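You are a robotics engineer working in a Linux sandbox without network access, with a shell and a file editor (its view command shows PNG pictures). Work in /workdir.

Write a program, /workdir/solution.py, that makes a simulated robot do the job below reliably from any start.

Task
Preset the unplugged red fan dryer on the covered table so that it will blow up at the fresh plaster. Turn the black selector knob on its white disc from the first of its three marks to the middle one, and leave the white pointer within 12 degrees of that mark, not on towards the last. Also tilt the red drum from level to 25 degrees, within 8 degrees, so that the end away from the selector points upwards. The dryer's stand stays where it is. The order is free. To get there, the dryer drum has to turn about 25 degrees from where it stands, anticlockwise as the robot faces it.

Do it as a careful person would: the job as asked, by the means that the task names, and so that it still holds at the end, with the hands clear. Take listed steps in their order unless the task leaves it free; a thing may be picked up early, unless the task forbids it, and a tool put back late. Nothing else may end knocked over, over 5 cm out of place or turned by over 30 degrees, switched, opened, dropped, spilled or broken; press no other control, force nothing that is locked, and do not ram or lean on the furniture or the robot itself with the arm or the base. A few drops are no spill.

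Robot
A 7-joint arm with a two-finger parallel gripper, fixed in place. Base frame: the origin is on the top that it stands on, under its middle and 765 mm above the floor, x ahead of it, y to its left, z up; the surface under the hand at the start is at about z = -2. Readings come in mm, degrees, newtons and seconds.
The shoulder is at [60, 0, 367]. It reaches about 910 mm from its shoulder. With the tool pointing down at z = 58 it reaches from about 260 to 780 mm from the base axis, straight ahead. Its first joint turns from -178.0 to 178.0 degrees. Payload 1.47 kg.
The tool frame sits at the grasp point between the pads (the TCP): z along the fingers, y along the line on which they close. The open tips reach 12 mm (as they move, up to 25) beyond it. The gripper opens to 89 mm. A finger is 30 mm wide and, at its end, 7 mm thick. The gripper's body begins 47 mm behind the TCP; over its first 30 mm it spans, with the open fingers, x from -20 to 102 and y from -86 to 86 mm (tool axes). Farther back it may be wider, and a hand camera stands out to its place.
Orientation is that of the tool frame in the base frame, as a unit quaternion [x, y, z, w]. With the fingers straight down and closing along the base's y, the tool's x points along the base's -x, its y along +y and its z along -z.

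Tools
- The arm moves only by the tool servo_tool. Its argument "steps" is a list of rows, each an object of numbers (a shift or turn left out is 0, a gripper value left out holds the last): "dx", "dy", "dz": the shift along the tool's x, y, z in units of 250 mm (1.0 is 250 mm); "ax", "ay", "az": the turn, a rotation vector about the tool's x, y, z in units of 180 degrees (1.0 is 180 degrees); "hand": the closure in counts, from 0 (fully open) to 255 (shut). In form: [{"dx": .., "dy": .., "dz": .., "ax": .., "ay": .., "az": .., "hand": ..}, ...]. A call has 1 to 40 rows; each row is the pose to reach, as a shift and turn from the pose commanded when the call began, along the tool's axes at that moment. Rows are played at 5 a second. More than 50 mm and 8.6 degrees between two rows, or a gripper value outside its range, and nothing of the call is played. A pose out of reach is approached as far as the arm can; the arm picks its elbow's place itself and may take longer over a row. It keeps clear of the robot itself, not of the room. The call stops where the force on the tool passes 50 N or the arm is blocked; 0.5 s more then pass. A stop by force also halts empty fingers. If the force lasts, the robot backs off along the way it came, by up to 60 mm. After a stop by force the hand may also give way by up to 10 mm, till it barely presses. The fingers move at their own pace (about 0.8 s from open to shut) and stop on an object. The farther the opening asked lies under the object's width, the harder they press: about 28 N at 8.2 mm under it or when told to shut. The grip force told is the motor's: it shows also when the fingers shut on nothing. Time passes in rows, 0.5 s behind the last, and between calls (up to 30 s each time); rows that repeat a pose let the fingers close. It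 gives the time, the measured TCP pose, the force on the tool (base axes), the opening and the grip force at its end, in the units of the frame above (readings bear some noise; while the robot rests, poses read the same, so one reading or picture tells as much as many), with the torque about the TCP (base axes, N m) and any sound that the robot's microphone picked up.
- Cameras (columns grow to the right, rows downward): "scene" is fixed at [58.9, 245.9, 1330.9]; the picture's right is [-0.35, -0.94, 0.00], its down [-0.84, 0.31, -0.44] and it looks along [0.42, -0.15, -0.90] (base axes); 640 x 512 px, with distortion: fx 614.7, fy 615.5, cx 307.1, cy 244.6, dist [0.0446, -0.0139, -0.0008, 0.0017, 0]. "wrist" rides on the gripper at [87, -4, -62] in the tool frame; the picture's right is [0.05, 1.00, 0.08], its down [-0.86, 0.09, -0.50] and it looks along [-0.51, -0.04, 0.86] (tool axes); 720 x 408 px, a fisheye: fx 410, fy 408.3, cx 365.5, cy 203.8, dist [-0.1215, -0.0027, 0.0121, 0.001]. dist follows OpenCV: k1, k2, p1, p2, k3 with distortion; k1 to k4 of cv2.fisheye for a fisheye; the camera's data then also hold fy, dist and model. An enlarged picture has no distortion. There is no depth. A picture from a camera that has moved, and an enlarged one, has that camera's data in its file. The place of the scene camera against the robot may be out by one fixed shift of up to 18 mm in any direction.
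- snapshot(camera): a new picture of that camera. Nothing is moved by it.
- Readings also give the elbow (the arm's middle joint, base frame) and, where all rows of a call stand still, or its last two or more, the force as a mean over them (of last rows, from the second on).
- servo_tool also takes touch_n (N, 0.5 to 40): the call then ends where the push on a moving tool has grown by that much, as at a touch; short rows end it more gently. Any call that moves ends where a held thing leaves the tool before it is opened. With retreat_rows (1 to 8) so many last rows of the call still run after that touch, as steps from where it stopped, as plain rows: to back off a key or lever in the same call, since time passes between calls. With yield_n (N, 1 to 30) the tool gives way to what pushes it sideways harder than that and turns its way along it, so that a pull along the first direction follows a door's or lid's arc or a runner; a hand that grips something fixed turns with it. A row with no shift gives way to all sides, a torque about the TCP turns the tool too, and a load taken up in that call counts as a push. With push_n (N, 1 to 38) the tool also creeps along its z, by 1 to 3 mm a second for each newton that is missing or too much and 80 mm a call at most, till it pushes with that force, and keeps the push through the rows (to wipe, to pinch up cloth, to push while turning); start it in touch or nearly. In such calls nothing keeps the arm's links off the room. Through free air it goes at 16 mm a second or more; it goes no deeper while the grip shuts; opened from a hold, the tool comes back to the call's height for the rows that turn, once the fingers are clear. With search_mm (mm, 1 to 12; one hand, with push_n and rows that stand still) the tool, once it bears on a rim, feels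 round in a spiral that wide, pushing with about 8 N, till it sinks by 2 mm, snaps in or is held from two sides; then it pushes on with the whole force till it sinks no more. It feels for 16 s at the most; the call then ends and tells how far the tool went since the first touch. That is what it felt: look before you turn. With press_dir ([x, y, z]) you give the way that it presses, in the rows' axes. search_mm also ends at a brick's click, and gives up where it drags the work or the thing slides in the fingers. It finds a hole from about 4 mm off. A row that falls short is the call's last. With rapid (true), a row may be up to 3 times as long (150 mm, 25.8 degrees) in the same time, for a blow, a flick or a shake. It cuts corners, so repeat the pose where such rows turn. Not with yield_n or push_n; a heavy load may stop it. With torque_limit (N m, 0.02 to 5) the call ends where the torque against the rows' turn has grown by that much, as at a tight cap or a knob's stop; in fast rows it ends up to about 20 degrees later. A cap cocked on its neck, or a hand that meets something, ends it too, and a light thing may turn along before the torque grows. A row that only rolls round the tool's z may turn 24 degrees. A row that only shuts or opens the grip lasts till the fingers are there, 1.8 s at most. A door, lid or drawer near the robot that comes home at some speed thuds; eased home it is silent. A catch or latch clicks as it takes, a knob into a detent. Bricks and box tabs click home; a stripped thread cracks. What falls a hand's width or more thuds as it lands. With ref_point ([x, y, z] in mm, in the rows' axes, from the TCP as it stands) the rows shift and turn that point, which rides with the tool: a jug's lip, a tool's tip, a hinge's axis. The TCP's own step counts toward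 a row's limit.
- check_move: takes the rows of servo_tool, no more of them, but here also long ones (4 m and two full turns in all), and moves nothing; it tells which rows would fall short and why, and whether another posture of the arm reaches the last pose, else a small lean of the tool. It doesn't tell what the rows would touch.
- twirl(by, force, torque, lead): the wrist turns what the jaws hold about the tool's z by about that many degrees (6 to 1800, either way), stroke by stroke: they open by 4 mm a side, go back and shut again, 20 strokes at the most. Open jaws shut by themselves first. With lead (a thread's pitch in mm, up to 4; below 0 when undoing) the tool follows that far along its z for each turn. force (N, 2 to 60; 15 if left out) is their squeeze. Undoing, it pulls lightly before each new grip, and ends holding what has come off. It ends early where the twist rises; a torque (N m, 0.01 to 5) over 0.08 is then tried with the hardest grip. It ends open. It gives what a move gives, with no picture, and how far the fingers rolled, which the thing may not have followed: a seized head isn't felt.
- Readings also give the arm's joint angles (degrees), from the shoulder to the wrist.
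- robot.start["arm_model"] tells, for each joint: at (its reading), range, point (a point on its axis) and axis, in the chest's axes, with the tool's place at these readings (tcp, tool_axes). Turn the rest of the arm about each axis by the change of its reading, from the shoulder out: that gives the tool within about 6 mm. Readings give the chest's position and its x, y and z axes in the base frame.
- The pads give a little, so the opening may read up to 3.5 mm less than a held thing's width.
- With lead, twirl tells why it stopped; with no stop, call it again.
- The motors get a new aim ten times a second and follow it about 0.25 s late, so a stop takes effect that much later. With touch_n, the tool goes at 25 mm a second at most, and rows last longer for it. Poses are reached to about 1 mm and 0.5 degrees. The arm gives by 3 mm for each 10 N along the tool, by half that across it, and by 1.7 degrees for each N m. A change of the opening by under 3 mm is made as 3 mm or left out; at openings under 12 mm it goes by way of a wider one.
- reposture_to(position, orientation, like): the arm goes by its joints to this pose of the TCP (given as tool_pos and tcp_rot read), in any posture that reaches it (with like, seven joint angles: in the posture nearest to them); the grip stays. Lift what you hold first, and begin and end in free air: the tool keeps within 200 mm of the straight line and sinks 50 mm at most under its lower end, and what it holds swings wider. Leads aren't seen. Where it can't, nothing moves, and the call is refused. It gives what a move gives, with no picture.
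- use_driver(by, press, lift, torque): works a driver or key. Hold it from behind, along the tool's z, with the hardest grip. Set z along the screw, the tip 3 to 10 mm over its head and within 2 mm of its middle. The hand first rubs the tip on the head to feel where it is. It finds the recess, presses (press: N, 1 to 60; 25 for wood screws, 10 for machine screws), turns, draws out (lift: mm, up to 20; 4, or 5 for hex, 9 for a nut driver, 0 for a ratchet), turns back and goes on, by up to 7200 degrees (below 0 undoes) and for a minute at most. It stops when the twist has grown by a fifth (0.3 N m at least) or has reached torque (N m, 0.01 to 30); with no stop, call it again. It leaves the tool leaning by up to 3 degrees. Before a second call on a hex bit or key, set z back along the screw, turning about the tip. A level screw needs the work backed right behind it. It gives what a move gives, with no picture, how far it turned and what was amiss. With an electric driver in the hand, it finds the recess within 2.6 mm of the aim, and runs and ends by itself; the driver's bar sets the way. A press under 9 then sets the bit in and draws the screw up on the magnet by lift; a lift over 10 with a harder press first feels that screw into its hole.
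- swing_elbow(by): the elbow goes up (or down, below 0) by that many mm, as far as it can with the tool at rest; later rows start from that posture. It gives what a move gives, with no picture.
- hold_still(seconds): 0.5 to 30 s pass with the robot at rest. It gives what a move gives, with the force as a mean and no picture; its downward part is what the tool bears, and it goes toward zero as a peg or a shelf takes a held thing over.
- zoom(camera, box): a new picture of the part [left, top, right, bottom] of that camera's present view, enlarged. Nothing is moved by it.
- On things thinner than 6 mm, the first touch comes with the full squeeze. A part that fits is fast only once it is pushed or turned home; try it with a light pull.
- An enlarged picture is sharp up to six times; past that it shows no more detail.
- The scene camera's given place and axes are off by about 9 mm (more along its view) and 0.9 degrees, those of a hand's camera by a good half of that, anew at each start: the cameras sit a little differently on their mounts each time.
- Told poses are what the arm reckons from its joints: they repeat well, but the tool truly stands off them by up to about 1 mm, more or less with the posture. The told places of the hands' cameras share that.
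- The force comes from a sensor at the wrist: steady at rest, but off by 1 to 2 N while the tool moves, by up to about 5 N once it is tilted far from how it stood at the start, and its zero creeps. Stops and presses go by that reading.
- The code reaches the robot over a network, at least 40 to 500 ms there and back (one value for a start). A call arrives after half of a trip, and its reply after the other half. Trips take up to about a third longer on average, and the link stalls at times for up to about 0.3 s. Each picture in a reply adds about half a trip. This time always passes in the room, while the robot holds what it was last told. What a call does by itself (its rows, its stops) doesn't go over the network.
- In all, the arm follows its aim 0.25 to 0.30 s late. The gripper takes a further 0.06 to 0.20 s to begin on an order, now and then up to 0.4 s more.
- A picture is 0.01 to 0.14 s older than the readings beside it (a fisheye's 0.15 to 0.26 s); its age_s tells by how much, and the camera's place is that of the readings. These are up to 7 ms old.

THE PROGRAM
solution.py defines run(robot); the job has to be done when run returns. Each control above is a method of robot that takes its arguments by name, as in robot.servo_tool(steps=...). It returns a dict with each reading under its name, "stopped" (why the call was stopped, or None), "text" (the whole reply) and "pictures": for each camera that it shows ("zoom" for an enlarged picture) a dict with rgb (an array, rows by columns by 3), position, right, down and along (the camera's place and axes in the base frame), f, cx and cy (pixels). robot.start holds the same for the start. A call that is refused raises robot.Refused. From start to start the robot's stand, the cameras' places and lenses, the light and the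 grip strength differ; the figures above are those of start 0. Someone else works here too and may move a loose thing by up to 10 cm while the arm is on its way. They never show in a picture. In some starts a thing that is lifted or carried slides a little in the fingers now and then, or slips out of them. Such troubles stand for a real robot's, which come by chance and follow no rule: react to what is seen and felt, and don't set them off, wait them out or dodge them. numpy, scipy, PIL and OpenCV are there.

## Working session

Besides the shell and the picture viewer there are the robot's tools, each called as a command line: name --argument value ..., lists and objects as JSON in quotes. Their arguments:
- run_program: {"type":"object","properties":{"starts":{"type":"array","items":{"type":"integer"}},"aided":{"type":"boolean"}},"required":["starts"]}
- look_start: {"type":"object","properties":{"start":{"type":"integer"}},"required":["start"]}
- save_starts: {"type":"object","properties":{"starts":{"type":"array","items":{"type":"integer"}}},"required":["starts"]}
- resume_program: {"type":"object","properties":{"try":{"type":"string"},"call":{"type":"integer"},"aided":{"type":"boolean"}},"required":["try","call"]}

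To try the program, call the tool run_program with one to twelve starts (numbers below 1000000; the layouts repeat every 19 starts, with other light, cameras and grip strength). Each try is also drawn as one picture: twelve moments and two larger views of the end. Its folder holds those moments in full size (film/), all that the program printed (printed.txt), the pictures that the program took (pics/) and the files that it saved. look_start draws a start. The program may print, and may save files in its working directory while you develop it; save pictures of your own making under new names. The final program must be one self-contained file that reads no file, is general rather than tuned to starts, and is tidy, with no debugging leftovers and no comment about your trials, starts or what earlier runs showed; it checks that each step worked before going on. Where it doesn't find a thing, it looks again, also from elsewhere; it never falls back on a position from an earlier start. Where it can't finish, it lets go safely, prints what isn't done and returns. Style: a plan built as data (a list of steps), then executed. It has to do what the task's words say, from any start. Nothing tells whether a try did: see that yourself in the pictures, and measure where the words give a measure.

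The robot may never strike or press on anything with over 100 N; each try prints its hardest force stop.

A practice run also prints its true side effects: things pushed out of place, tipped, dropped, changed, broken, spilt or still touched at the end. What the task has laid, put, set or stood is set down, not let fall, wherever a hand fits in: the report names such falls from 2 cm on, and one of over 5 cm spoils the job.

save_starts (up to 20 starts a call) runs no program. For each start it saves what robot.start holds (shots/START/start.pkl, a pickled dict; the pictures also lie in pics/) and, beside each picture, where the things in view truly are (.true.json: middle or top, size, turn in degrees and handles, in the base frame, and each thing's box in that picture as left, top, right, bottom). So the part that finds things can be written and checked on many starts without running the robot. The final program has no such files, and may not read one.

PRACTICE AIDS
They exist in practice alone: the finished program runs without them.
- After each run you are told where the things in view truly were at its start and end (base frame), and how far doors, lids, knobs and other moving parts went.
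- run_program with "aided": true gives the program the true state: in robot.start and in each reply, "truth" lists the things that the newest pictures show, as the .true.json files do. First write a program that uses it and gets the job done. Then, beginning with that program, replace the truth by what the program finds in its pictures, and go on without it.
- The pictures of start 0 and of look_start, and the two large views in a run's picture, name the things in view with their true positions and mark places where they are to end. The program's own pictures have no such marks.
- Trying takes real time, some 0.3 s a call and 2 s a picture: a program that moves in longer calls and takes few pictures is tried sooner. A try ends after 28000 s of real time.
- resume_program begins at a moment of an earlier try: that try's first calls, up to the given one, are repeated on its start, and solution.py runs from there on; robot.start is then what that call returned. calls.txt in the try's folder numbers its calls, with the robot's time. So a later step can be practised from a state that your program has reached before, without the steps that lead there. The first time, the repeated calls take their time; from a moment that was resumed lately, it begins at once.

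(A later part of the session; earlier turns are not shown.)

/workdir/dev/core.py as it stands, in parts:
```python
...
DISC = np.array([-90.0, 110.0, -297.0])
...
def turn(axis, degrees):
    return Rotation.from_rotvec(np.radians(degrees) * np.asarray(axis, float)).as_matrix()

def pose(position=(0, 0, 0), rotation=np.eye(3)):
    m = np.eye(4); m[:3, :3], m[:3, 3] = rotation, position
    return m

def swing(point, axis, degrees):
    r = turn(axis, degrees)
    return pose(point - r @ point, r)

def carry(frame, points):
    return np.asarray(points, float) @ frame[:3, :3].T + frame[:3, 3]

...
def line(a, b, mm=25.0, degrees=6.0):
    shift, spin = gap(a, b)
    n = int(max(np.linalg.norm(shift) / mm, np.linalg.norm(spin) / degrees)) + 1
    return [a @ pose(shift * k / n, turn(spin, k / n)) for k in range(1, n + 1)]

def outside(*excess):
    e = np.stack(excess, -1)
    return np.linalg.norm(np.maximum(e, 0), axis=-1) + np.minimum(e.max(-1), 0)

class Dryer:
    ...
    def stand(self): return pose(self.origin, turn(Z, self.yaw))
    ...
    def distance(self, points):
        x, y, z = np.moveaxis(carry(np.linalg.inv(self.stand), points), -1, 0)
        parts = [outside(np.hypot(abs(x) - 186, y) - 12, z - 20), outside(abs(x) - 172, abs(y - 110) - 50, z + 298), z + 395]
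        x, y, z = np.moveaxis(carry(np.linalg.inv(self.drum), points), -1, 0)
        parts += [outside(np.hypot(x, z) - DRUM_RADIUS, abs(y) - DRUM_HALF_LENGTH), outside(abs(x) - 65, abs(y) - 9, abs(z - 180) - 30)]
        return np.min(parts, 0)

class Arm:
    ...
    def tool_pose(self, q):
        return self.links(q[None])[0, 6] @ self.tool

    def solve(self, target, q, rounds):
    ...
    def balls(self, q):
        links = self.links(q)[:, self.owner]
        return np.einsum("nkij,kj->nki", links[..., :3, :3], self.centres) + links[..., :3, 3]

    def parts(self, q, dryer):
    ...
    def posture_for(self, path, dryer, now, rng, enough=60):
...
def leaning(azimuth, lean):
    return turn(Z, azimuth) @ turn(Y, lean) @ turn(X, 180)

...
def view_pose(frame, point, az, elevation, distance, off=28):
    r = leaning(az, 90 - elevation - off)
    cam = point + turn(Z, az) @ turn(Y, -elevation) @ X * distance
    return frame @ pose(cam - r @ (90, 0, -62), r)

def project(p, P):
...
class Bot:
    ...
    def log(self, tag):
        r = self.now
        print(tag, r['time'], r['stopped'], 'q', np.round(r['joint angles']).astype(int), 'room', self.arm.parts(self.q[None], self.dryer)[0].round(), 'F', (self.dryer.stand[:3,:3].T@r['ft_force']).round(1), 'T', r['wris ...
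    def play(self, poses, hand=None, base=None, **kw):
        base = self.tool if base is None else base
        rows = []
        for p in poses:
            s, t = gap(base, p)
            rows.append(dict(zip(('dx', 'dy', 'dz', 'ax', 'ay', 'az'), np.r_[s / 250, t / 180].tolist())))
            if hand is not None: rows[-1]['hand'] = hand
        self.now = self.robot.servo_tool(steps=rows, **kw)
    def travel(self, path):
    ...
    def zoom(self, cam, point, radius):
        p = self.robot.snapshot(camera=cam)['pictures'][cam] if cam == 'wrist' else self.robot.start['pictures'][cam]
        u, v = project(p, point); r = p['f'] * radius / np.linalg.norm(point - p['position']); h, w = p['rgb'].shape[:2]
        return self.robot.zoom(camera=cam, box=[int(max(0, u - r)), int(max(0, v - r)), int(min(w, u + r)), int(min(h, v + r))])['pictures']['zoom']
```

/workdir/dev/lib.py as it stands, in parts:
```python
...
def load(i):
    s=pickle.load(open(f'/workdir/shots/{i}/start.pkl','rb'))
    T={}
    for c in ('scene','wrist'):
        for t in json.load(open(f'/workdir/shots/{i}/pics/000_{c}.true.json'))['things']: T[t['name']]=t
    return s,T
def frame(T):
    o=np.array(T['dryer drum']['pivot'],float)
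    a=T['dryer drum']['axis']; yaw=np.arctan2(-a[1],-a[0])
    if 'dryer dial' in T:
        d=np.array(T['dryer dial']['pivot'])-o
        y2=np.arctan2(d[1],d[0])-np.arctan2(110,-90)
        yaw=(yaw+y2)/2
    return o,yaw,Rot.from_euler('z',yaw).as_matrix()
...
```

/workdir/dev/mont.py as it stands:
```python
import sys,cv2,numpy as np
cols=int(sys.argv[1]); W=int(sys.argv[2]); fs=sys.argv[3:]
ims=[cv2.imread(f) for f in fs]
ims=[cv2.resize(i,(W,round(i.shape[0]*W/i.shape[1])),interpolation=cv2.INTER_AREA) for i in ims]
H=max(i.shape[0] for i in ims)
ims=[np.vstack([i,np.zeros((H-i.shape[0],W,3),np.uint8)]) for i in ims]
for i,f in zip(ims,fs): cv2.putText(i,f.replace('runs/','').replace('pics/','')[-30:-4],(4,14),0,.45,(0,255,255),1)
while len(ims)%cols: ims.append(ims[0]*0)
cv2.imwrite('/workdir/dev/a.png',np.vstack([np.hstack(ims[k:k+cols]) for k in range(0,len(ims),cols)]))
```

View /workdir/dev/a.png

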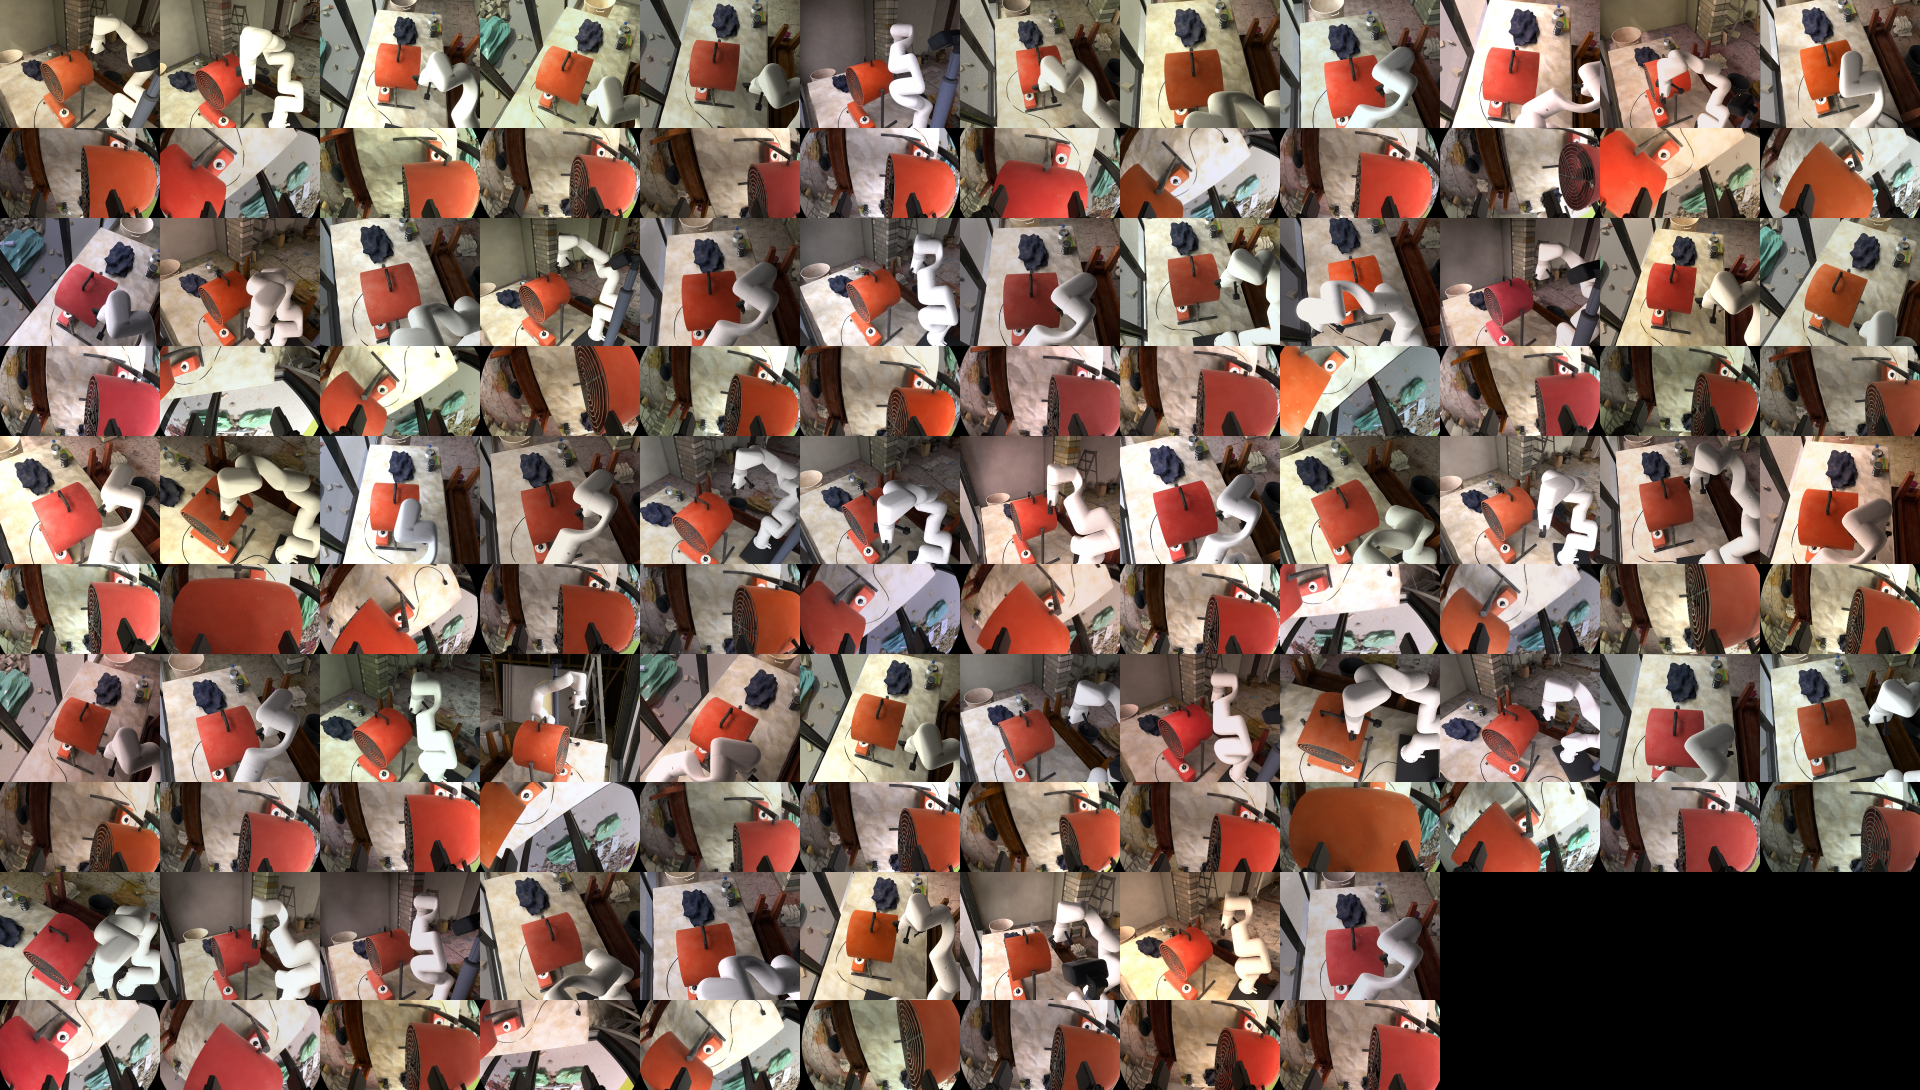

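```bash
cd /workdir; python dev/mont.py 3 480 runs/009_start7/pics/009_wrist.png runs/009_start7/pics/011_zoom.png runs/009_start7/pics/018_zoom.png runs/009_start7/pics/025_zoom.png runs/009_start7/pics/027_zoom.png runs/009_start7/pics/044_zoom.png
```

```text
(no output)
```

View /workdir/dev/a.png

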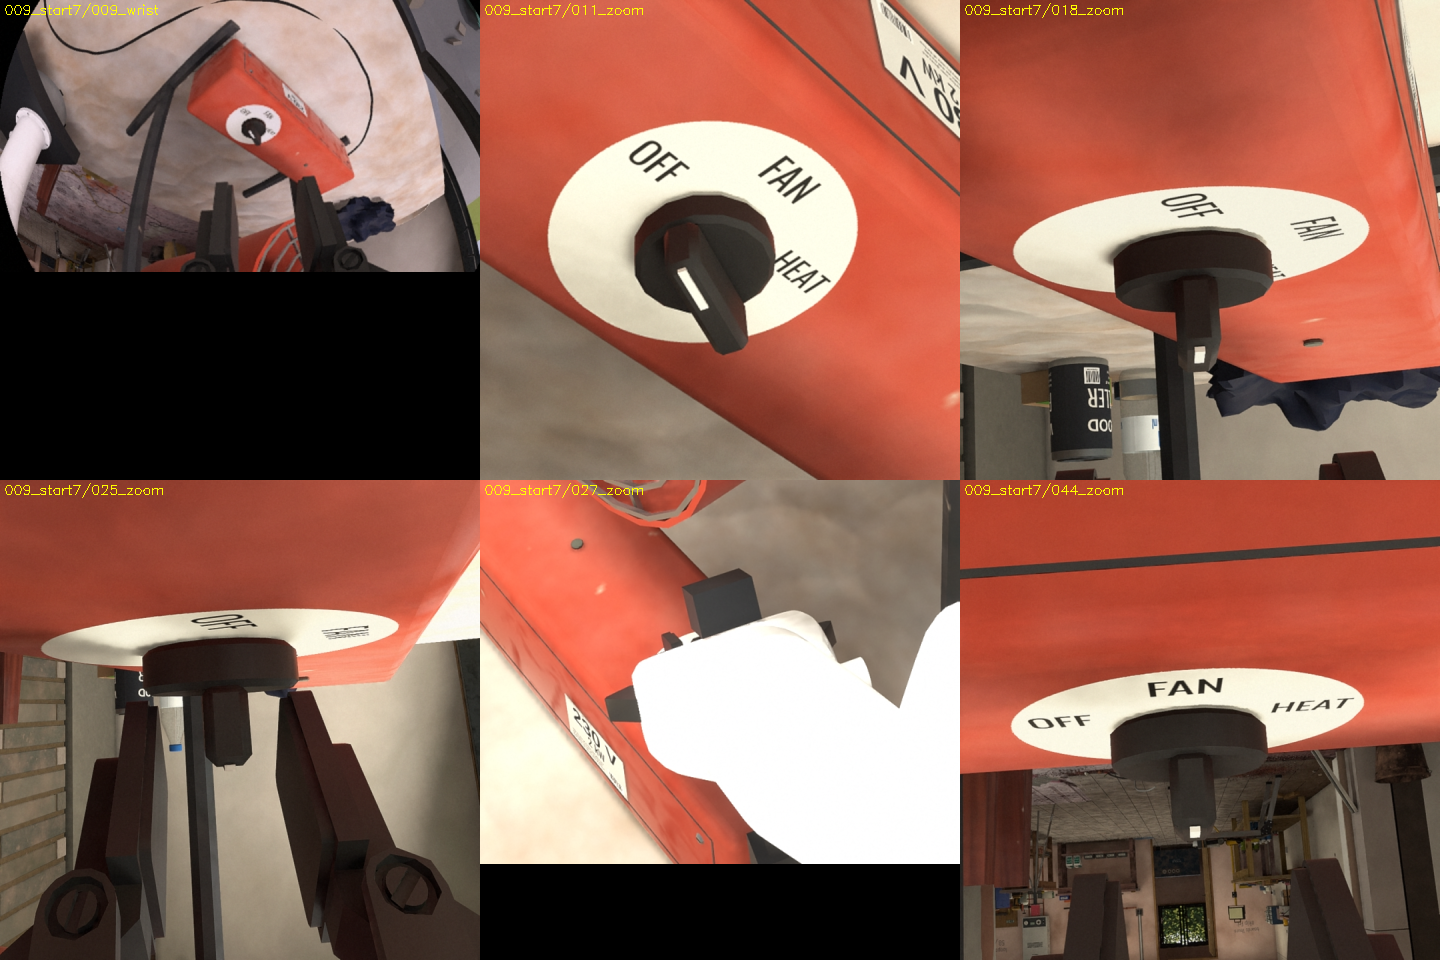

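```bash
cd /workdir/dev; sed -i 's/abs(x) - 172/abs(x) - 180/' core.py; cat > k6.py <<'E'
from core import *
from lib import load,frame
np.set_printoptions(suppress=True,precision=0,linewidth=220)
def kp(d,az,back=0,lean=None,h=15.5,out=4):
    lean=np.interp(az,[90,125,150],[53,49,45]) if lean is None else lean
    r=leaning(az,lean)
    return d.stand@pose(DISC+h*Z-r@(15,0,25)+turn(Z,az)@(out+back*.87,0,back*.5),r)
if __name__=='__main__':
  s,T=load(0); o,yaw,_=frame(T); arm=Arm(s); d=Dryer(o,np.degrees(yaw))
  hb=carry(np.linalg.inv(arm.tool),arm.centres[arm.owner==6]); hr=arm.radii[arm.owner==6]
  for lean in (42,44,46,48,50,52,54,56):
    print(lean,[ (int((d.distance(carry(kp(d,az,0,lean),hb))-hr)[hb[:,0]>60].min()),int((d.distance(carry(kp(d,az,0,lean),hb))-hr)[(hb[:,2]<-60)&(hb[:,0]<30)].min())) for az in range(170,79,-10)])
  for k in range(19):
    s,T=load(k); o,yaw,_=frame(T); arm=Arm(s); d=Dryer(o,np.degrees(yaw)); rng=np.random.default_rng(0)
    path=[kp(d,145,50),kp(d,145,25),kp(d,145)]+[kp(d,a) for a in [152,160,150,140,130,120,110,100,95,90]]
    q,room=arm.posture_for(path,d,np.radians(s['joint angles']),rng); q0=q; q=q[None]; R=[]
    for t in path+[kp(d,87),kp(d,84)]:
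        q,ok=arm.solve(t,q,8); R.append(arm.parts(q,d)[0,:3].min() if ok[0] else -99)
    print(k,round(room),np.degrees(q0),np.array(R),np.degrees(q[0]))
E
python k6.py
```

```text
42 [(24, 17), (21, 14), (18, 10), (24, 8), (35, 6), (44, 5), (52, 4), (57, 3), (58, 1), (57, -2)]
44 [(21, 22), (18, 19), (15, 15), (21, 13), (32, 11), (43, 10), (51, 9), (55, 8), (57, 6), (55, 2)]
46 [(19, 27), (15, 23), (11, 20), (19, 18), (31, 17), (41, 16), (49, 14), (54, 13), (56, 11), (54, 7)]
48 [(17, 32), (12, 28), (8, 25), (16, 23), (29, 22), (40, 21), (48, 20), (53, 18), (55, 16), (53, 12)]
50 [(14, 37), (10, 33), (5, 30), (14, 28), (27, 27), (39, 26), (47, 25), (52, 23), (54, 21), (52, 16)]
52 [(13, 42), (8, 38), (3, 35), (12, 34), (26, 32), (38, 31), (46, 30), (51, 29), (53, 26), (51, 21)]
54 [(11, 47), (6, 43), (1, 41), (11, 39), (25, 38), (37, 37), (45, 36), (51, 34), (52, 31), (51, 26)]
56 [(10, 52), (5, 49), (0, 46), (10, 44), (24, 43), (36, 42), (45, 41), (50, 39), (52, 36), (50, 31)]
0 14 [136.  25. -69. 139. -30.  46. -55.] [33. 31. 16. 16. 18. 14. 18. 28. 42. 47. 51. 46. 42. 40. 39.] [ 93.  55. -50.  94.   6.  90. -45.]
1 45 [ -80.  -77.   98.  140.   44.   49. -112.] [60. 60. 48. 46. 45. 46. 49. 54. 59. 62. 61. 61. 61. 61. 62.] [-124.  -85.   99.   94.   36.   99.  -71.]
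2 18 [-48. -29. 114. 137. -31.  40. -59.] [25. 27. 20. 20. 18. 19. 21. 30. 42. 47. 58. 66. 66. 65. 64.] [-88. -58. 132.  88.   4.  90. -47.]
3 26 [-60. -40. 124. 118. -17.  49. -66.] [26. 30. 28. 30. 29. 29. 28. 33. 43. 52. 50. 51. 49. 48. 44.] [-100.  -72.  133.   55.   12.  108.  -44.]
4 25 [119.  41. -51. 112. -18.  51. -66.] [25. 29. 28. 30. 29. 29. 28. 33. 43. 35. 31. 31. 35. 35. 19.] [ 74.  81. -43.  28.  11. 121. -42.]
5 18 [-51. -30. 115. 135. -25.  44. -58.] [26. 30. 19. 20. 22. 18. 21. 29. 42. 54. 60. 62. 66. 65. 64.] [-91. -59. 131.  88.   8.  92. -45.]
6 25 [128.  32. -79. 145. -28.  32. -65.] [35. 43. 26. 28. 31. 26. 25. 32. 43. 50. 44. 42. 42. 42. 43.] [ 81.  56. -53.  97.   4.  83. -52.]
7 46 [-91. -70. 103. 118.  28.  54. -96.] [74. 60. 47. 46. 49. 46. 49. 54. 59. 62. 65. 62. 59. 58. 55.] [-140.  -82.  109.   58.   32.  113.  -54.]
8 17 [-47. -27. 107. 141. -29.  42. -57.] [32. 33. 18. 18. 21. 17. 19. 29. 42. 57. 64. 66. 66. 65. 64.] [-91. -55. 129.  96.   6.  87. -46.]
9 16 [-59. -40. 135. 109. -18.  60. -59.] [16. 20. 19. 20. 20. 19. 20. 29. 36. 34. 34. 32. 27. 17.  2.] [-96. -76. 140.  41.  12. 118. -35.]
10 42 [ -79.  -76.   98.  142.   44.   47. -113.] [59. 59. 48. 46. 42. 46. 49. 54. 59. 62. 61. 61. 61. 61. 62.] [-123.  -85.   99.   95.   36.   97.  -72.]
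11 46 [ -80.  -90.   94.  119.   49.   67. -109.] [52. 50. 47. 46. 49. 46. 48. 47. 47. 48. 50. 51. 52. 52. 53.] [-127.  -89.   96.   66.   42.  115.  -61.]
12 21 [-53. -33. 117. 130. -21.  47. -61.] [21. 26. 22. 23. 21. 22. 23. 30. 41. 52. 56. 58. 60. 59. 59.] [-92. -62. 130.  81.  10.  97. -45.]
13 46 [  61.   76.  -80.  138.   43.   47. -111.] [69. 60. 47. 46. 49. 46. 49. 54. 59. 62. 65. 65. 65. 65. 64.] [ 17.  85. -79.  89.  36.  99. -69.]
14 45 [ 82.  52. -68. 122.   3.  44. -81.] [45. 47. 48. 46. 48. 46. 47. 46. 50. 60. 63. 61. 60. 60. 57.] [ 37.  75. -59.  62.  20. 106. -51.]
15 14 [131.  29. -57. 130. -27.  50. -55.] [19. 20. 16. 16. 18. 14. 18. 27. 32. 37. 48. 43. 38. 37. 36.] [ 96.  59. -46.  82.   8.  96. -42.]
16 22 [-57. -33. 117. 131. -23.  45. -61.] [35. 38. 22. 23. 25. 22. 23. 30. 42. 56. 58. 60. 63. 62. 61.] [-96. -61. 131.  82.   9.  96. -46.]
17 27 [109.  40. -51. 114. -19.  50. -65.] [52. 45. 27. 29. 31. 27. 27. 32. 39. 36. 38. 43. 44. 40. 34.] [ 68.  77. -44.  40.  10. 115. -42.]
18 18 [-51. -32. 116. 132. -23.  46. -60.] [20. 24. 21. 22. 18. 20. 22. 30. 40. 49. 57. 60. 63. 62. 62.] [-90. -60. 130.  84.   9.  95. -45.]
```

```bash
cd /workdir/dev; cat > k7.py <<'E'
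from k6 import *
import sys
for k in range(19):
    s,T=load(k); o,yaw,_=frame(T); arm=Arm(s); d=Dryer(o,np.degrees(yaw)); rng=np.random.default_rng(0)
    out=[]
    for mid,l1,l2 in ((125,46,52),(135,46,52),(135,48,52)):
      for path in ([kp(d,160,b,l1) for b in (50,25)]+[kp(d,a,0,l1) for a in np.linspace(160,mid,6)]+[kp(d,mid,b,l1) for b in (25,50)],
                 [kp(d,mid,b,l2) for b in (50,25)]+[kp(d,a,0,l2) for a in np.linspace(mid,90,8)]):
        q,room=arm.posture_for(path,d,np.radians(s['joint angles']),rng); q0=q; q=q[None]; R=[]
        for t in path:
            q,ok=arm.solve(t,q,8); R.append(arm.parts(q,d)[0,:3])
        out.append(np.min(R,0))
      out.append('|')
    print(k,*out)
E
python k7.py
```

```text
0 [47. 44. 26.] [49. 51. 97.] | [47. 52. 50.] [44. 55. 84.] | [53. 49. 50.] [43. 56. 84.] |
1 [47. 35. 36.] [ 64. 102.  66.] | [47. 38. 37.] [64. 81. 73.] | [ 53. 108.  61.] [64. 77. 63.] |
2 [47. 41. 37.] [ 49.  48. 103.] | [47. 49. 58.] [43. 54. 90.] | [53. 48. 49.] [43. 55. 90.] |
3 [20. 40. 83.] [45. 41. 82.] | [22. 24. 82.] [ 39.  39. 109.] | [28. 30. 83.] [42. 49. 70.] |
4 [21. 29. 93.] [38. 38. 76.] | [22. 23. 82.] [36. 39. 69.] | [28. 34. 94.] [35. 34. 94.] |
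5 [47. 59. 27.] [49. 93. 52.] | [47. 44. 42.] [42. 95. 53.] | [53. 49. 52.] [42. 53. 77.] |
6 [47. 50. 37.] [50. 61. 89.] | [47. 60. 40.] [43. 65. 76.] | [53. 53. 54.] [44. 74. 77.] |
7 [47. 71. 80.] [ 59. 130.  60.] | [47. 78. 78.] [ 57. 112.  67.] | [53. 71. 79.] [ 55. 115.  73.] |
8 [47. 50. 42.] [ 50. 100.  56.] | [47. 55. 48.] [ 43. 112.  47.] | [53. 48. 54.] [44. 62. 80.] |
9 [14. 42. 56.] [24. 28. 71.] | [15. 27. 66.] [23. 25. 67.] | [23. 27. 99.] [22. 28. 64.] |
10 [ 47. 110.  44.] [ 64. 100.  66.] | [47. 39. 34.] [64. 79. 73.] | [ 53. 108.  59.] [64. 77. 67.] |
11 [43. 44. 72.] [ 60. 110.  66.] | [47. 44. 72.] [61. 86. 62.] | [52. 48. 72.] [57. 92. 76.] |
12 [47. 42. 26.] [48. 57. 74.] | [33. 54. 42.] [42. 71. 65.] | [53. 44. 46.] [42. 48. 77.] |
13 [47. 55. 48.] [60. 74. 94.] | [47. 55. 48.] [64. 74. 79.] | [53. 54. 50.] [63. 74. 78.] |
14 [47. 66. 57.] [ 64. 130.  61.] | [47. 65. 54.] [ 64. 113.  68.] | [53. 74. 75.] [ 62. 116.  73.] |
15 [47. 36. 24.] [ 44.  44. 115.] | [40. 43. 44.] [ 42.  45. 101.] | [42. 42. 41.] [ 42.  44. 101.] |
16 [47. 68. 25.] [48. 59. 79.] | [47. 54. 48.] [44. 44. 84.] | [53. 50. 47.] [43. 46. 83.] |
17 [26. 26. 88.] [44. 51. 84.] | [25. 32. 88.] [39. 37. 95.] | [32. 34. 89.] [39. 38. 95.] |
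18 [47. 42. 27.] [ 48.  47. 111.] | [47. 41. 37.] [43. 51. 97.] | [52. 47. 46.] [42. 50. 97.] |
```

```bash
cd /workdir/dev; cat > k8.py <<'E'
from k6 import *
L=[]
for k in range(19):
    s,T=load(k); o,yaw,_=frame(T); L.append((s,Arm(s),Dryer(o,np.degrees(yaw))))
O=np.zeros(3)
for name,pt,az,el,dist,off in [('drum',O,180,40,480,28),('drum',O,170,35,500,28),('drum',O,160,30,520,28),('drum',O,150,25,520,28),('drum',O,150,10,520,28),('drum',O,170,20,480,28),('drum',O,170,35,520,40),('drum',O,180,45,520,40),('drum',O,210,35,520,35),
    ('disc',DISC,115,50,350,28),('disc',DISC,115,45,300,28),('disc',DISC,105,45,260,28),('disc',DISC,125,48,280,28),('disc',DISC,170,35,320,28),('disc',DISC,160,45,320,28),('disc',DISC,150,40,420,28),('disc',DISC,135,40,420,28)]:
    R=[]
    for s,arm,d in L:
        p=view_pose(d.stand,pt,az,el,dist,off)
        try:
            q,room=arm.posture_for([p],d,np.radians(s['joint angles']),np.random.default_rng(0),enough=99); h=arm.parts(q[None],d)[0,3]
        except Exception: room=-99
        R.append(room)
    print(name,az,el,dist,off,'hand',round(h),np.array(R))
E
python k8.py
```

```text
drum 180 40 480 28 hand 186 [64. 65. 79. 72. 71. 68. 77. 75. 70. 42. 65. 73. 65. 57. 76. 52. 72. 78. 65.]
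drum 170 35 500 28 hand 216 [28. 62. 41. 48. 49. 34. 66. 71. 39. 16. 62. 67. 34. 62. 76. 15. 45. 60. 33.]
drum 160 30 520 28 hand 220 [12. 61. 16. 33. 32. 24. 42. 66. 22. 14. 61. 60. 24. 65. 71.  8. 32. 48. 18.]
drum 150 25 520 28 hand 200 [ 25.  64.  31.  42. -99.  32.  49.  58.  25. -99.  64.  59.  31.  88.  73.  21.  40.  51.  33.]
drum 150 10 520 28 hand 195 [37. 73. 33. 53. 53. 46. 52. 85. 44. 27. 72. 78. 46. 99. 90. 36. 51. 62. 44.]
drum 170 20 480 28 hand 190 [-34.  68. -29.  10.  10.  -5.   0.  75. -25.  22.  65.  71.  16.  67.  79.  -3.  19.  35.   3.]
drum 170 35 520 40 hand 226 [47. 62. 59. 58. 46. 54. 68. 68. 53. 37. 62. 66. 54. 63. 73. 37. 59. 63. 51.]
drum 180 45 520 40 hand 210 [37. 38. 43. 40. 25. 42. 40. 36. 39. 33. 38. 39. 40. 43. 42. 40. 42. 38. 40.]
drum 210 35 520 35 hand 199 [44. 43. 53. 53. 60. 47. 58. 58. 52. 54. 40. 60. 47. 53. 58. 43. 41. 55. 46.]
disc 115 50 350 28 hand 36 [59. 68. 66. 66. 64. 64. 68. 68. 67. 56. 68. 68. 63. 68. 68. 60. 67. 68. 62.]
disc 115 45 300 28 hand 31 [36. 62. 43. 42. 43. 38. 39. 63. 32. 35. 64. 64. 39. 64. 64. 38. 42. 52. 39.]
disc 105 45 260 28 hand 12 [32. 46. 28. 33. 31. 27. 43. 31. 36. 21. 46. 33. 19. 42. 36. 20. 34. 32. 23.]
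disc 125 48 280 28 hand -4 [26. 26. 26. 23. 26. 26. 26. 26. 26. 22. 26. 26. 26. 26. 26. 22. 26. 26. 26.]
disc 170 35 320 28 hand 74 [68. 71. 71. 80. 91. 66. 72. 81. 72. 96. 73. 76. 65. 71. 75. 58. 67. 86. 67.]
disc 160 45 320 28 hand 19 [53. 53. 53. 53. 53. 53. 53. 53. 53. 53. 53. 53. 53. 53. 53. 53. 53. 53. 54.]
disc 150 40 420 28 hand 125 [99. 97. 98. 91. 83. 99. 85. 99. 94. 84. 93. 99. 89. 94. 99. 87. 99. 97. 99.]
disc 135 40 420 28 hand 129 [89. 99. 93. 84. 83. 93. 99. 99. 99. 67. 99. 99. 94. 99. 99. 84. 99. 76. 89.]
```

```bash
cd /workdir/dev; cat > t2.py <<'E'
import pickle
def kp(d,az,back=0,lean=48,h=16,out=5):
    r=leaning(az,lean)
    return d.stand@pose(DISC+h*Z-r@(15,0,25)+turn(Z,az)@(out+back*.87,0,back*.5),r)
def run(robot):
    b = Bot(robot); d = b.dryer; disc = carry(d.stand, DISC); D = {'start': robot.start}
    def look(tag, zoom=True, scene=False):
        b.now = robot.hold_still(seconds=0.5)
        r = robot.snapshot(camera='wrist'); p = r['pictures']['wrist']
        e = {'wrist': p, 'truth': r.get('truth'), 'q': b.q, 'tool': b.tool}
        if zoom:
            u, v = project(p, disc); s = p['f'] * 58 / np.linalg.norm(disc - p['position']); h, w = p['rgb'].shape[:2]
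            e['zoom'] = robot.zoom(camera='wrist', box=[int(max(0, u - s)), int(max(0, v - s)), int(min(w, u + s)), int(min(h, v + s))])['pictures']['zoom']
        if scene: e['scene'] = robot.snapshot(camera='scene')['pictures']['scene']
        D[tag] = e; pickle.dump(D, open('data.pkl', 'wb'))
        print(tag, [(t['name'], t['now']) for t in r.get('truth', []) if t['name'] in ('dryer dial','dryer drum')])
    b.play(line(b.tool, pose((-20, 0, 50)) @ b.tool), hand=100); b.log('up')
    b.travel([view_pose(d.stand, np.zeros(3), 180, 40, 480)]); look('drum0', False, True)
    b.travel([view_pose(d.stand, DISC, 150, 40, 420)]); look('A')
    b.travel([view_pose(d.stand, DISC, 115, 45, 380)]); look('B')
    b.travel([view_pose(d.stand, DISC, 170, 35, 320)]); look('C')
    for a0, a1, lean in ((160, 135, 48), (135, 90, 52)):
        arc = [kp(d, a, 0, lean) for a in np.linspace(a0, a1, 12)]
        b.travel([kp(d, a0, 50, lean), kp(d, a0, 25, lean)] + arc); look('pre%d' % a0)
        b.play(line(b.tool, arc[0], 5), touch_n=6); b.log('in'); look('in%d' % a0, False)
        b.play([arc[0]] * 4, hand=255); b.log('shut')
        b.play(arc + arc[-1:] * 2, touch_n=20); b.log('turn')
        b.play([b.tool] * 4, hand=100); b.log('open')
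        b.play([kp(d, a, 0, lean) for a in np.linspace(a1, 135, 10)] + [kp(d, 135, k, lean) for k in range(10, 51, 10)], touch_n=8); b.log('out')
    b.travel([view_pose(d.stand, DISC, 125, 45, 380)]); look('D')
    grip = d.drum @ pose(200 * Z, leaning(180, 35)) @ pose(-4 * Z)
    arc = [swing(d.origin, -d.stand[:3, 0], a) @ grip for a in np.linspace(0, 25, 11)]
    back = pose(-70 * Z)
    b.travel([grip @ back] + arc + [arc[-1] @ back]); look('preh', False, True)
    b.play(line(b.tool, grip, 5), touch_n=6); b.log('in')
    b.play([grip] * 4, hand=255); b.log('shut')
    for k in range(1, 11, 2):
        b.play(arc[k:k + 2] + [arc[k + 1]] * 2); b.log('tilt')
    print(b.now['text'][:900])
    b.play([b.tool] * 4, hand=100); b.log('open')
    b.play(line(b.tool, arc[-1] @ back, 10), touch_n=8); b.log('out'); look('posth', False, False)
    b.travel([view_pose(d.stand, np.zeros(3), 180, 40, 480)]); look('drum1', False, True)
    robot.hold_still(seconds=20)
E
cat core.py t2.py > ../solution.py
```

```text
(no output)
```

run_program --starts '[9]' --aided true

```text
start 9: the program crashed; ended at 45 s after 34 calls; force stops 0; side effects: none; picture: runs/013_start9/film.png
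truly, at the start (base frame, mm): dryer dial middle [312.0, 430.0, 126.0], turned to 0.0 degrees (shut 0.0, open 140.0); dryer drum middle [412.0, 328.0, 411.0], turned to 0.0 degrees (shut 0.0, open 40.0); dryer fan middle [411.0, 338.0, 411.0], turned to 0.0 degrees (shut 0.0, open 360.0)
truly, at the end (base frame, mm): dryer dial middle [312.0, 430.0, 126.0], turned to 0.0 degrees (shut 0.0, open 140.0); dryer drum middle [412.0, 328.0, 411.0], turned to 0.0 degrees (shut 0.0, open 40.0); fan dryer cord middle [268.0, 426.0, 0.0]; fan dryer middle [412.0, 328.0, 217.0], turned 5.0 degrees
truly, parts that move: dryer dial turns from 0 (shut) to 140 (open) degrees: 0 at the start, 0 to 0 on the way, 0 at the end; dryer drum turns from 0 (shut) to 40 (open) degrees: 0 at the start, 0 to 0 on the way, 0 at the end; dryer fan turns from 0 (shut) to 360 (open) degrees: 0 at the start, 0 to 0 on the way, 0 at the end
up 1.3 None q [-96 -43  30  86  27 130 125] room [110.  44.  50. 216.] F [ 0.1 -0.1  0.1] T [0.01, 0.02, 0.0] w 53.9 0.1 [0.0, 0.0] 
posture [-13.  23. 140.  67. -48. 134. -88.] 42.003869204566755 3
  hop 3.4 None 2.8 [147. 116.  81. 308.]
  hop 4.9 None 6.2 [179. 156. 111. 389.]
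  hop 6.5 None 2.6 [197. 164.  83. 547.]
  hop 8.1 None 1.2 [163. 164. 101. 368.]
  hop 10.5 None 0.3 [138. 164.  93. 185.]
  hop 12.1 None 0.4 [135. 146.  67.  95.]
  hop 14.4 None 0.4 [134.  47.  42. 186.]
drum0 [('dryer dial', 0.0), ('dryer drum', 0.0)]
posture [ 44.  30.  64.  88. -43.  95. -44.] 60.0 2
  hop 18.1 None 1.5 [108.  81.  70. 131.]
  hop 19.8 None 2.4 [78. 81. 97. 95.]
  hop 21.2 None 0.9 [ 62.  74. 120. 125.]
A [('dryer dial', 0.0), ('dryer drum', 0.0)]
posture [-81. -44. 141.  57.  12.  97. -54.] 60.0 3
  hop 25.2 None 1.5 [101.  88. 122.  81.]
  hop 26.9 None 0.4 [146. 117. 123.  95.]
  hop 28.3 None 4.8 [140.  92. 124. 125.]
  hop 29.8 None 13.5 [133.  67. 109. 123.]
  hop 31.3 None 4.9 [131.  64.  85.  97.]
  hop 33.5 None 4.6 [105.  64.  77.  85.]
B [('dryer dial', 0.0), ('dryer drum', 0.0)]
posture [-39.  -2. 127. 126. -30.  59. -69.] 60.0 3
  hop 37.3 None 5.4 [128.  56.  84.  78.]
  hop 39.4 None 2.3 [100.  55.  89.  49.]
  hop 40.8 None 4.5 [109.  76.  93.  73.]
C [('dryer dial', 0.0), ('dryer drum', 0.0)]
posture [-62. -28. 143. 121. -41.  52. -52.] 23.008399569673855 3
  hop 44.4 None 4.2 [100.  75.  92.  64.]
Traceback (most recent call last):
  File "solution.py", line 233, in run
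    b.travel([kp(d, a0, 50, lean), kp(d, a0, 25, lean)] + arc); look('pre%d' % a0)
    ~~~~~~~~^^^^^^^^^^^^^^^^^^^^^^^^^^^^^^^^^^^^^^^^^^^^^^^^^^
  File "solution.py", line 204, in travel
    self.now = self.robot.reposture_to(position=t[:3, 3].tolist(), orientation=Rotation.from_matrix(t[:3, :3]).as_quat().tolist(), like=np.degrees(s).tolist())
               ~~~~~~~~~~~~~~~~~~~~~~~^^^^^^^^^^^^^^^^^^^^^^^^^^^^^^^^^^^^^^^^^^^^^^^^^^^^^^^^^^^^^^^^^^^^^^^^^^^^^^^^^^^^^^^^^^^^^^^^^^^^^^^^^^^^^^^^^^^^^^^^^
Refused: it found no way there; nothing moved
```

```bash
cd /workdir; tail -5 runs/013_start9/calls.txt | cut -c1-600; ls runs/013_start9 runs/013_start9/film
```

```text
29 40.8 s reposture_to
30 42.1 s hold_still
31 42.4 s snapshot
32 42.8 s zoom
33 44.4 s reposture_to
runs/013_start9:
calls.txt
data.pkl
film
film.png
pics
printed.txt
solution.py

runs/013_start9/film:
00_0s.png
01_6s.png
02_12s.png
03_12s.png
04_16s.png
05_22s.png
06_28s.png
07_33s.png
08_39s.png
09_39s.png
10_45s.png
11_45s.png
```

View /workdir/runs/013_start9/film.png

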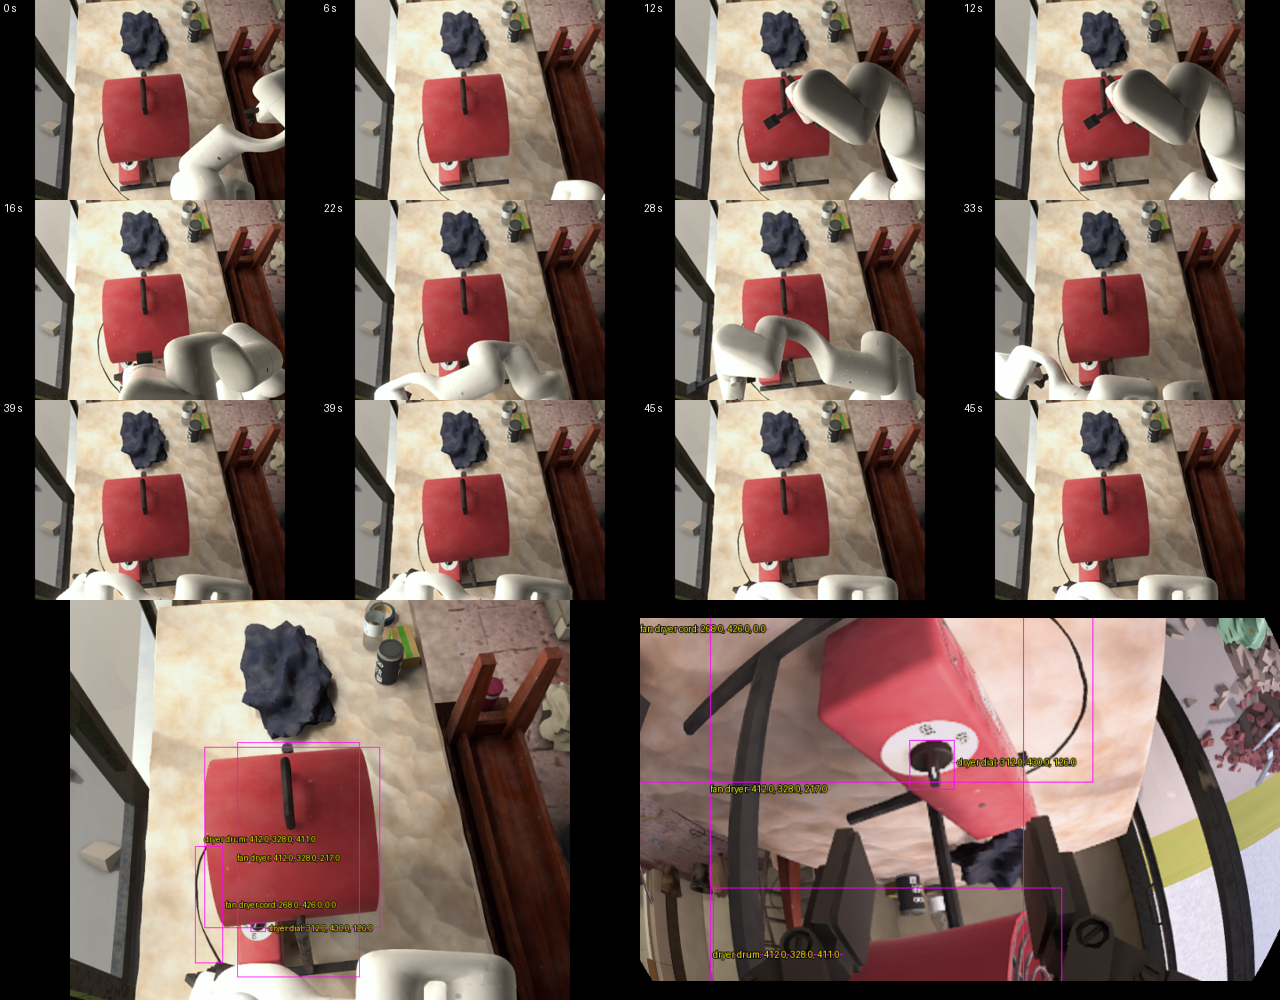

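```bash
cd /workdir/dev; cat > t3.py <<'E'
def kp(d,az,back=0,lean=48,h=16,out=5):
    r=leaning(az,lean)
    return d.stand@pose(DISC+h*Z-r@(15,0,25)+turn(Z,az)@(out+back*.87,0,back*.5),r)
def run(robot):
    import pickle
    s0 = pickle.load(open('/workdir/shots/9/start.pkl','rb'))
    print(robot.start.keys())
    robot.start = {**s0, **robot.start}
    robot.start['truth'] = robot.snapshot(camera='wrist')['truth']
    b = Bot(robot); d = b.dryer
    arc = [kp(d, a, 0, 48) for a in np.linspace(160, 135, 12)]
    q, room = b.arm.posture_for([kp(d, 160, 50), kp(d, 160, 25)] + arc, d, b.q, b.rng)
    q0 = b.q; print(np.degrees(q0).round(), np.degrees(q).round(), room)
    def selfd(q):
        c = b.arm.balls(q[None])[0]; A = b.arm.owner <= 1; B = b.arm.owner >= 4
        return (np.linalg.norm(c[A][:, None] - c[B], axis=-1) - b.arm.radii[A][:, None] - b.arm.radii[B]).min().round()
    for f in (1, .9, .8, .7, .6, .5, .6, .7, .8, .9, 1, 1):
        s = q0 + f * (q - q0); t = b.arm.tool_pose(s)
        try:
            b.now = robot.reposture_to(position=t[:3, 3].tolist(), orientation=Rotation.from_matrix(t[:3, :3]).as_quat().tolist(), like=np.degrees(s).tolist())
            print(f, 'ok', b.arm.parts(s[None], d)[0].round(), selfd(s), np.degrees(b.q - s).round(1), b.arm.parts(b.q[None], d)[0].round(), b.now['time'])
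        except robot.Refused as e:
            print(f, 'refused', b.arm.parts(s[None], d)[0].round(), selfd(s), e)
E
cat core.py t3.py > ../solution.py
```

```text
(no output)
```

resume_program --try "013_start9" --call 33 --aided true

```text
start 9: the program ran to its end; ended at 56 s after 13 calls; force stops 0; side effects: none; picture: runs/014_start9/film.png
truly, at the start (base frame, mm): dryer dial middle [312.0, 430.0, 126.0], turned to 0.0 degrees (shut 0.0, open 140.0); dryer drum middle [412.0, 328.0, 411.0], turned to 0.0 degrees (shut 0.0, open 40.0); dryer fan middle [411.0, 338.0, 411.0], turned to 0.0 degrees (shut 0.0, open 360.0)
truly, at the end (base frame, mm): dryer dial middle [312.0, 430.0, 126.0], turned to 0.0 degrees (shut 0.0, open 140.0); dryer drum middle [412.0, 328.0, 411.0], turned to 0.0 degrees (shut 0.0, open 40.0); fan dryer middle [412.0, 328.0, 217.0], turned 5.0 degrees; fan dryer cord middle [268.0, 426.0, 0.0]
truly, parts that move: dryer dial turns from 0 (shut) to 140 (open) degrees: 0 at the start, 0 to 0 on the way, 0 at the end; dryer drum turns from 0 (shut) to 40 (open) degrees: 0 at the start, 0 to 0 on the way, 0 at the end; dryer fan turns from 0 (shut) to 360 (open) degrees: 0 at the start, 0 to 0 on the way, 0 at the end
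dict_keys(['stopped', 'text', 'time', 'tool_pos', 'tcp_rot', 'ft_force', 'wrist_torque', 'gripper_width', 'grasp_force', 'joint angles', 'elbow', 'chest position', 'chest axes', 'truth', 'pictures', 'arm_model'])
[-40.  -8. 126. 126. -29.  51. -60.] [-62. -28. 143. 121. -41.  52. -52.] 22.996174230875425
1 refused [68. 39. 64. 46.] 193.0 it found no way there; nothing moved
0.9 ok [73. 39. 67. 48.] 190.0 [-1.   0.4  1.2 -0.1 -0.5  0.5  0.5] [73. 41. 65. 48.] 47.4
0.8 ok [77. 40. 71. 48.] 186.0 [ 1.2 -0.4 -1.3  0.2  0.6 -0.5 -0.4] [77. 37. 73. 48.] 49.2
0.7 ok [81. 43. 74. 48.] 183.0 [ 3.2 -1.2 -3.6  0.1  2.1 -1.1 -1.4] [82. 35. 81. 48.] 50.3
0.6 ok [85. 48. 77. 49.] 180.0 [ 3.5 -1.2 -3.9  0.2  2.1 -1.  -1.6] [84. 40. 85. 49.] 51.3
0.5 ok [87. 54. 81. 51.] 176.0 [ 2.2 -0.8 -2.5 -0.1  1.5 -0.4 -1. ] [86. 49. 86. 50.] 52.3
0.6 ok [85. 48. 77. 49.] 180.0 [ 3.9 -1.2 -4.3  0.3  2.1 -1.2 -1.4] [84. 40. 86. 49.] 53.4
0.7 ok [81. 43. 74. 48.] 183.0 [ 3.6 -1.3 -4.   0.2  2.2 -1.3 -1.2] [82. 35. 82. 48.] 54.4
0.8 refused [77. 40. 71. 48.] 186.0 it found no way there; nothing moved
0.9 ok [73. 39. 67. 48.] 190.0 [ 1.3 -0.5 -1.2  0.1  0.5 -0.4 -0.3] [74. 35. 70. 49.] 55.8
1 refused [68. 39. 64. 46.] 193.0 it found no way there; nothing moved
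1 refused [68. 39. 64. 46.] 193.0 it found no way there; nothing moved
```

```bash
cd /workdir/dev; cat > k9.py <<'E'
from k6 import *
s,T=load(9); o,yaw,_=frame(T); arm=Arm(s); d=Dryer(o,np.degrees(yaw))
for q in ([-62,-28,143,121,-41,52,-52],[-52,-23,134,122,-35,51,-56],[-96,-43,30,86,27,130,125],[-13,23,140,67,-48,134,-88]):
    c=arm.balls(np.radians([q]))[0]; x,y,z=c.T
    for nm,dd in (('pole',outside(np.hypot(x + 105, y - 170) - 25, z - 880)),('head',np.linalg.norm(c - (-65, 170, 836), axis=-1) - 80),('col',np.where(arm.owner >= 4, outside(np.hypot(x - 60, y) - 70, z - 420), 1e3))):
        dd=dd-arm.radii; i=dd.argmin(); print(nm,round(dd[i]),arm.owner[i],c[i],end=' | ')
    print()
print(s['text'][:3000])
E
python k9.py; cd ..; python dev/mont.py 3 640 shots/{19,51,74}/pics/000_scene.png
```

```text
pole 40 2 [  6. 169. 606.] | head 114 2 [  6. 169. 606.] | col 262 4 [ 64. 351. 499.] | 
pole 37 2 [ -1. 140. 623.] | head 99 2 [ -1. 140. 623.] | col 255 4 [ 53. 332. 533.] | 
pole 69 2 [ 31. 141. 639.] | head 45 3 [ 73. 150. 741.] | col 254 6 [301. -36. 628.] | 
pole 119 5 [ 66. 221. 927.] | head 46 5 [ 66. 221. 927.] | col 336 6 [155. 284. 688.] | 
time: 0.0
tool_pos: [320.9, -56.3, 589.6]
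tcp_rot: [0.001, 1.0, 0.001, 0.0]
ft_force: [0.0, 0.0, 0.0]
wrist_torque: [0.0, 0.0, 0.0]
gripper_width: 88.9
grasp_force: 0.1
joint angles: [-95.6, -49.5, 32.6, 97.4, 29.4, 123.6, 124.3]
elbow: [107.2, 190.1, 591.1]
chest position: [0.1, 0.1, 367.2]
chest axes: [[1.0, 0.0, 0.0], [0.0, 1.0, 0.0], [0.0, 0.0, 1.0]]
```

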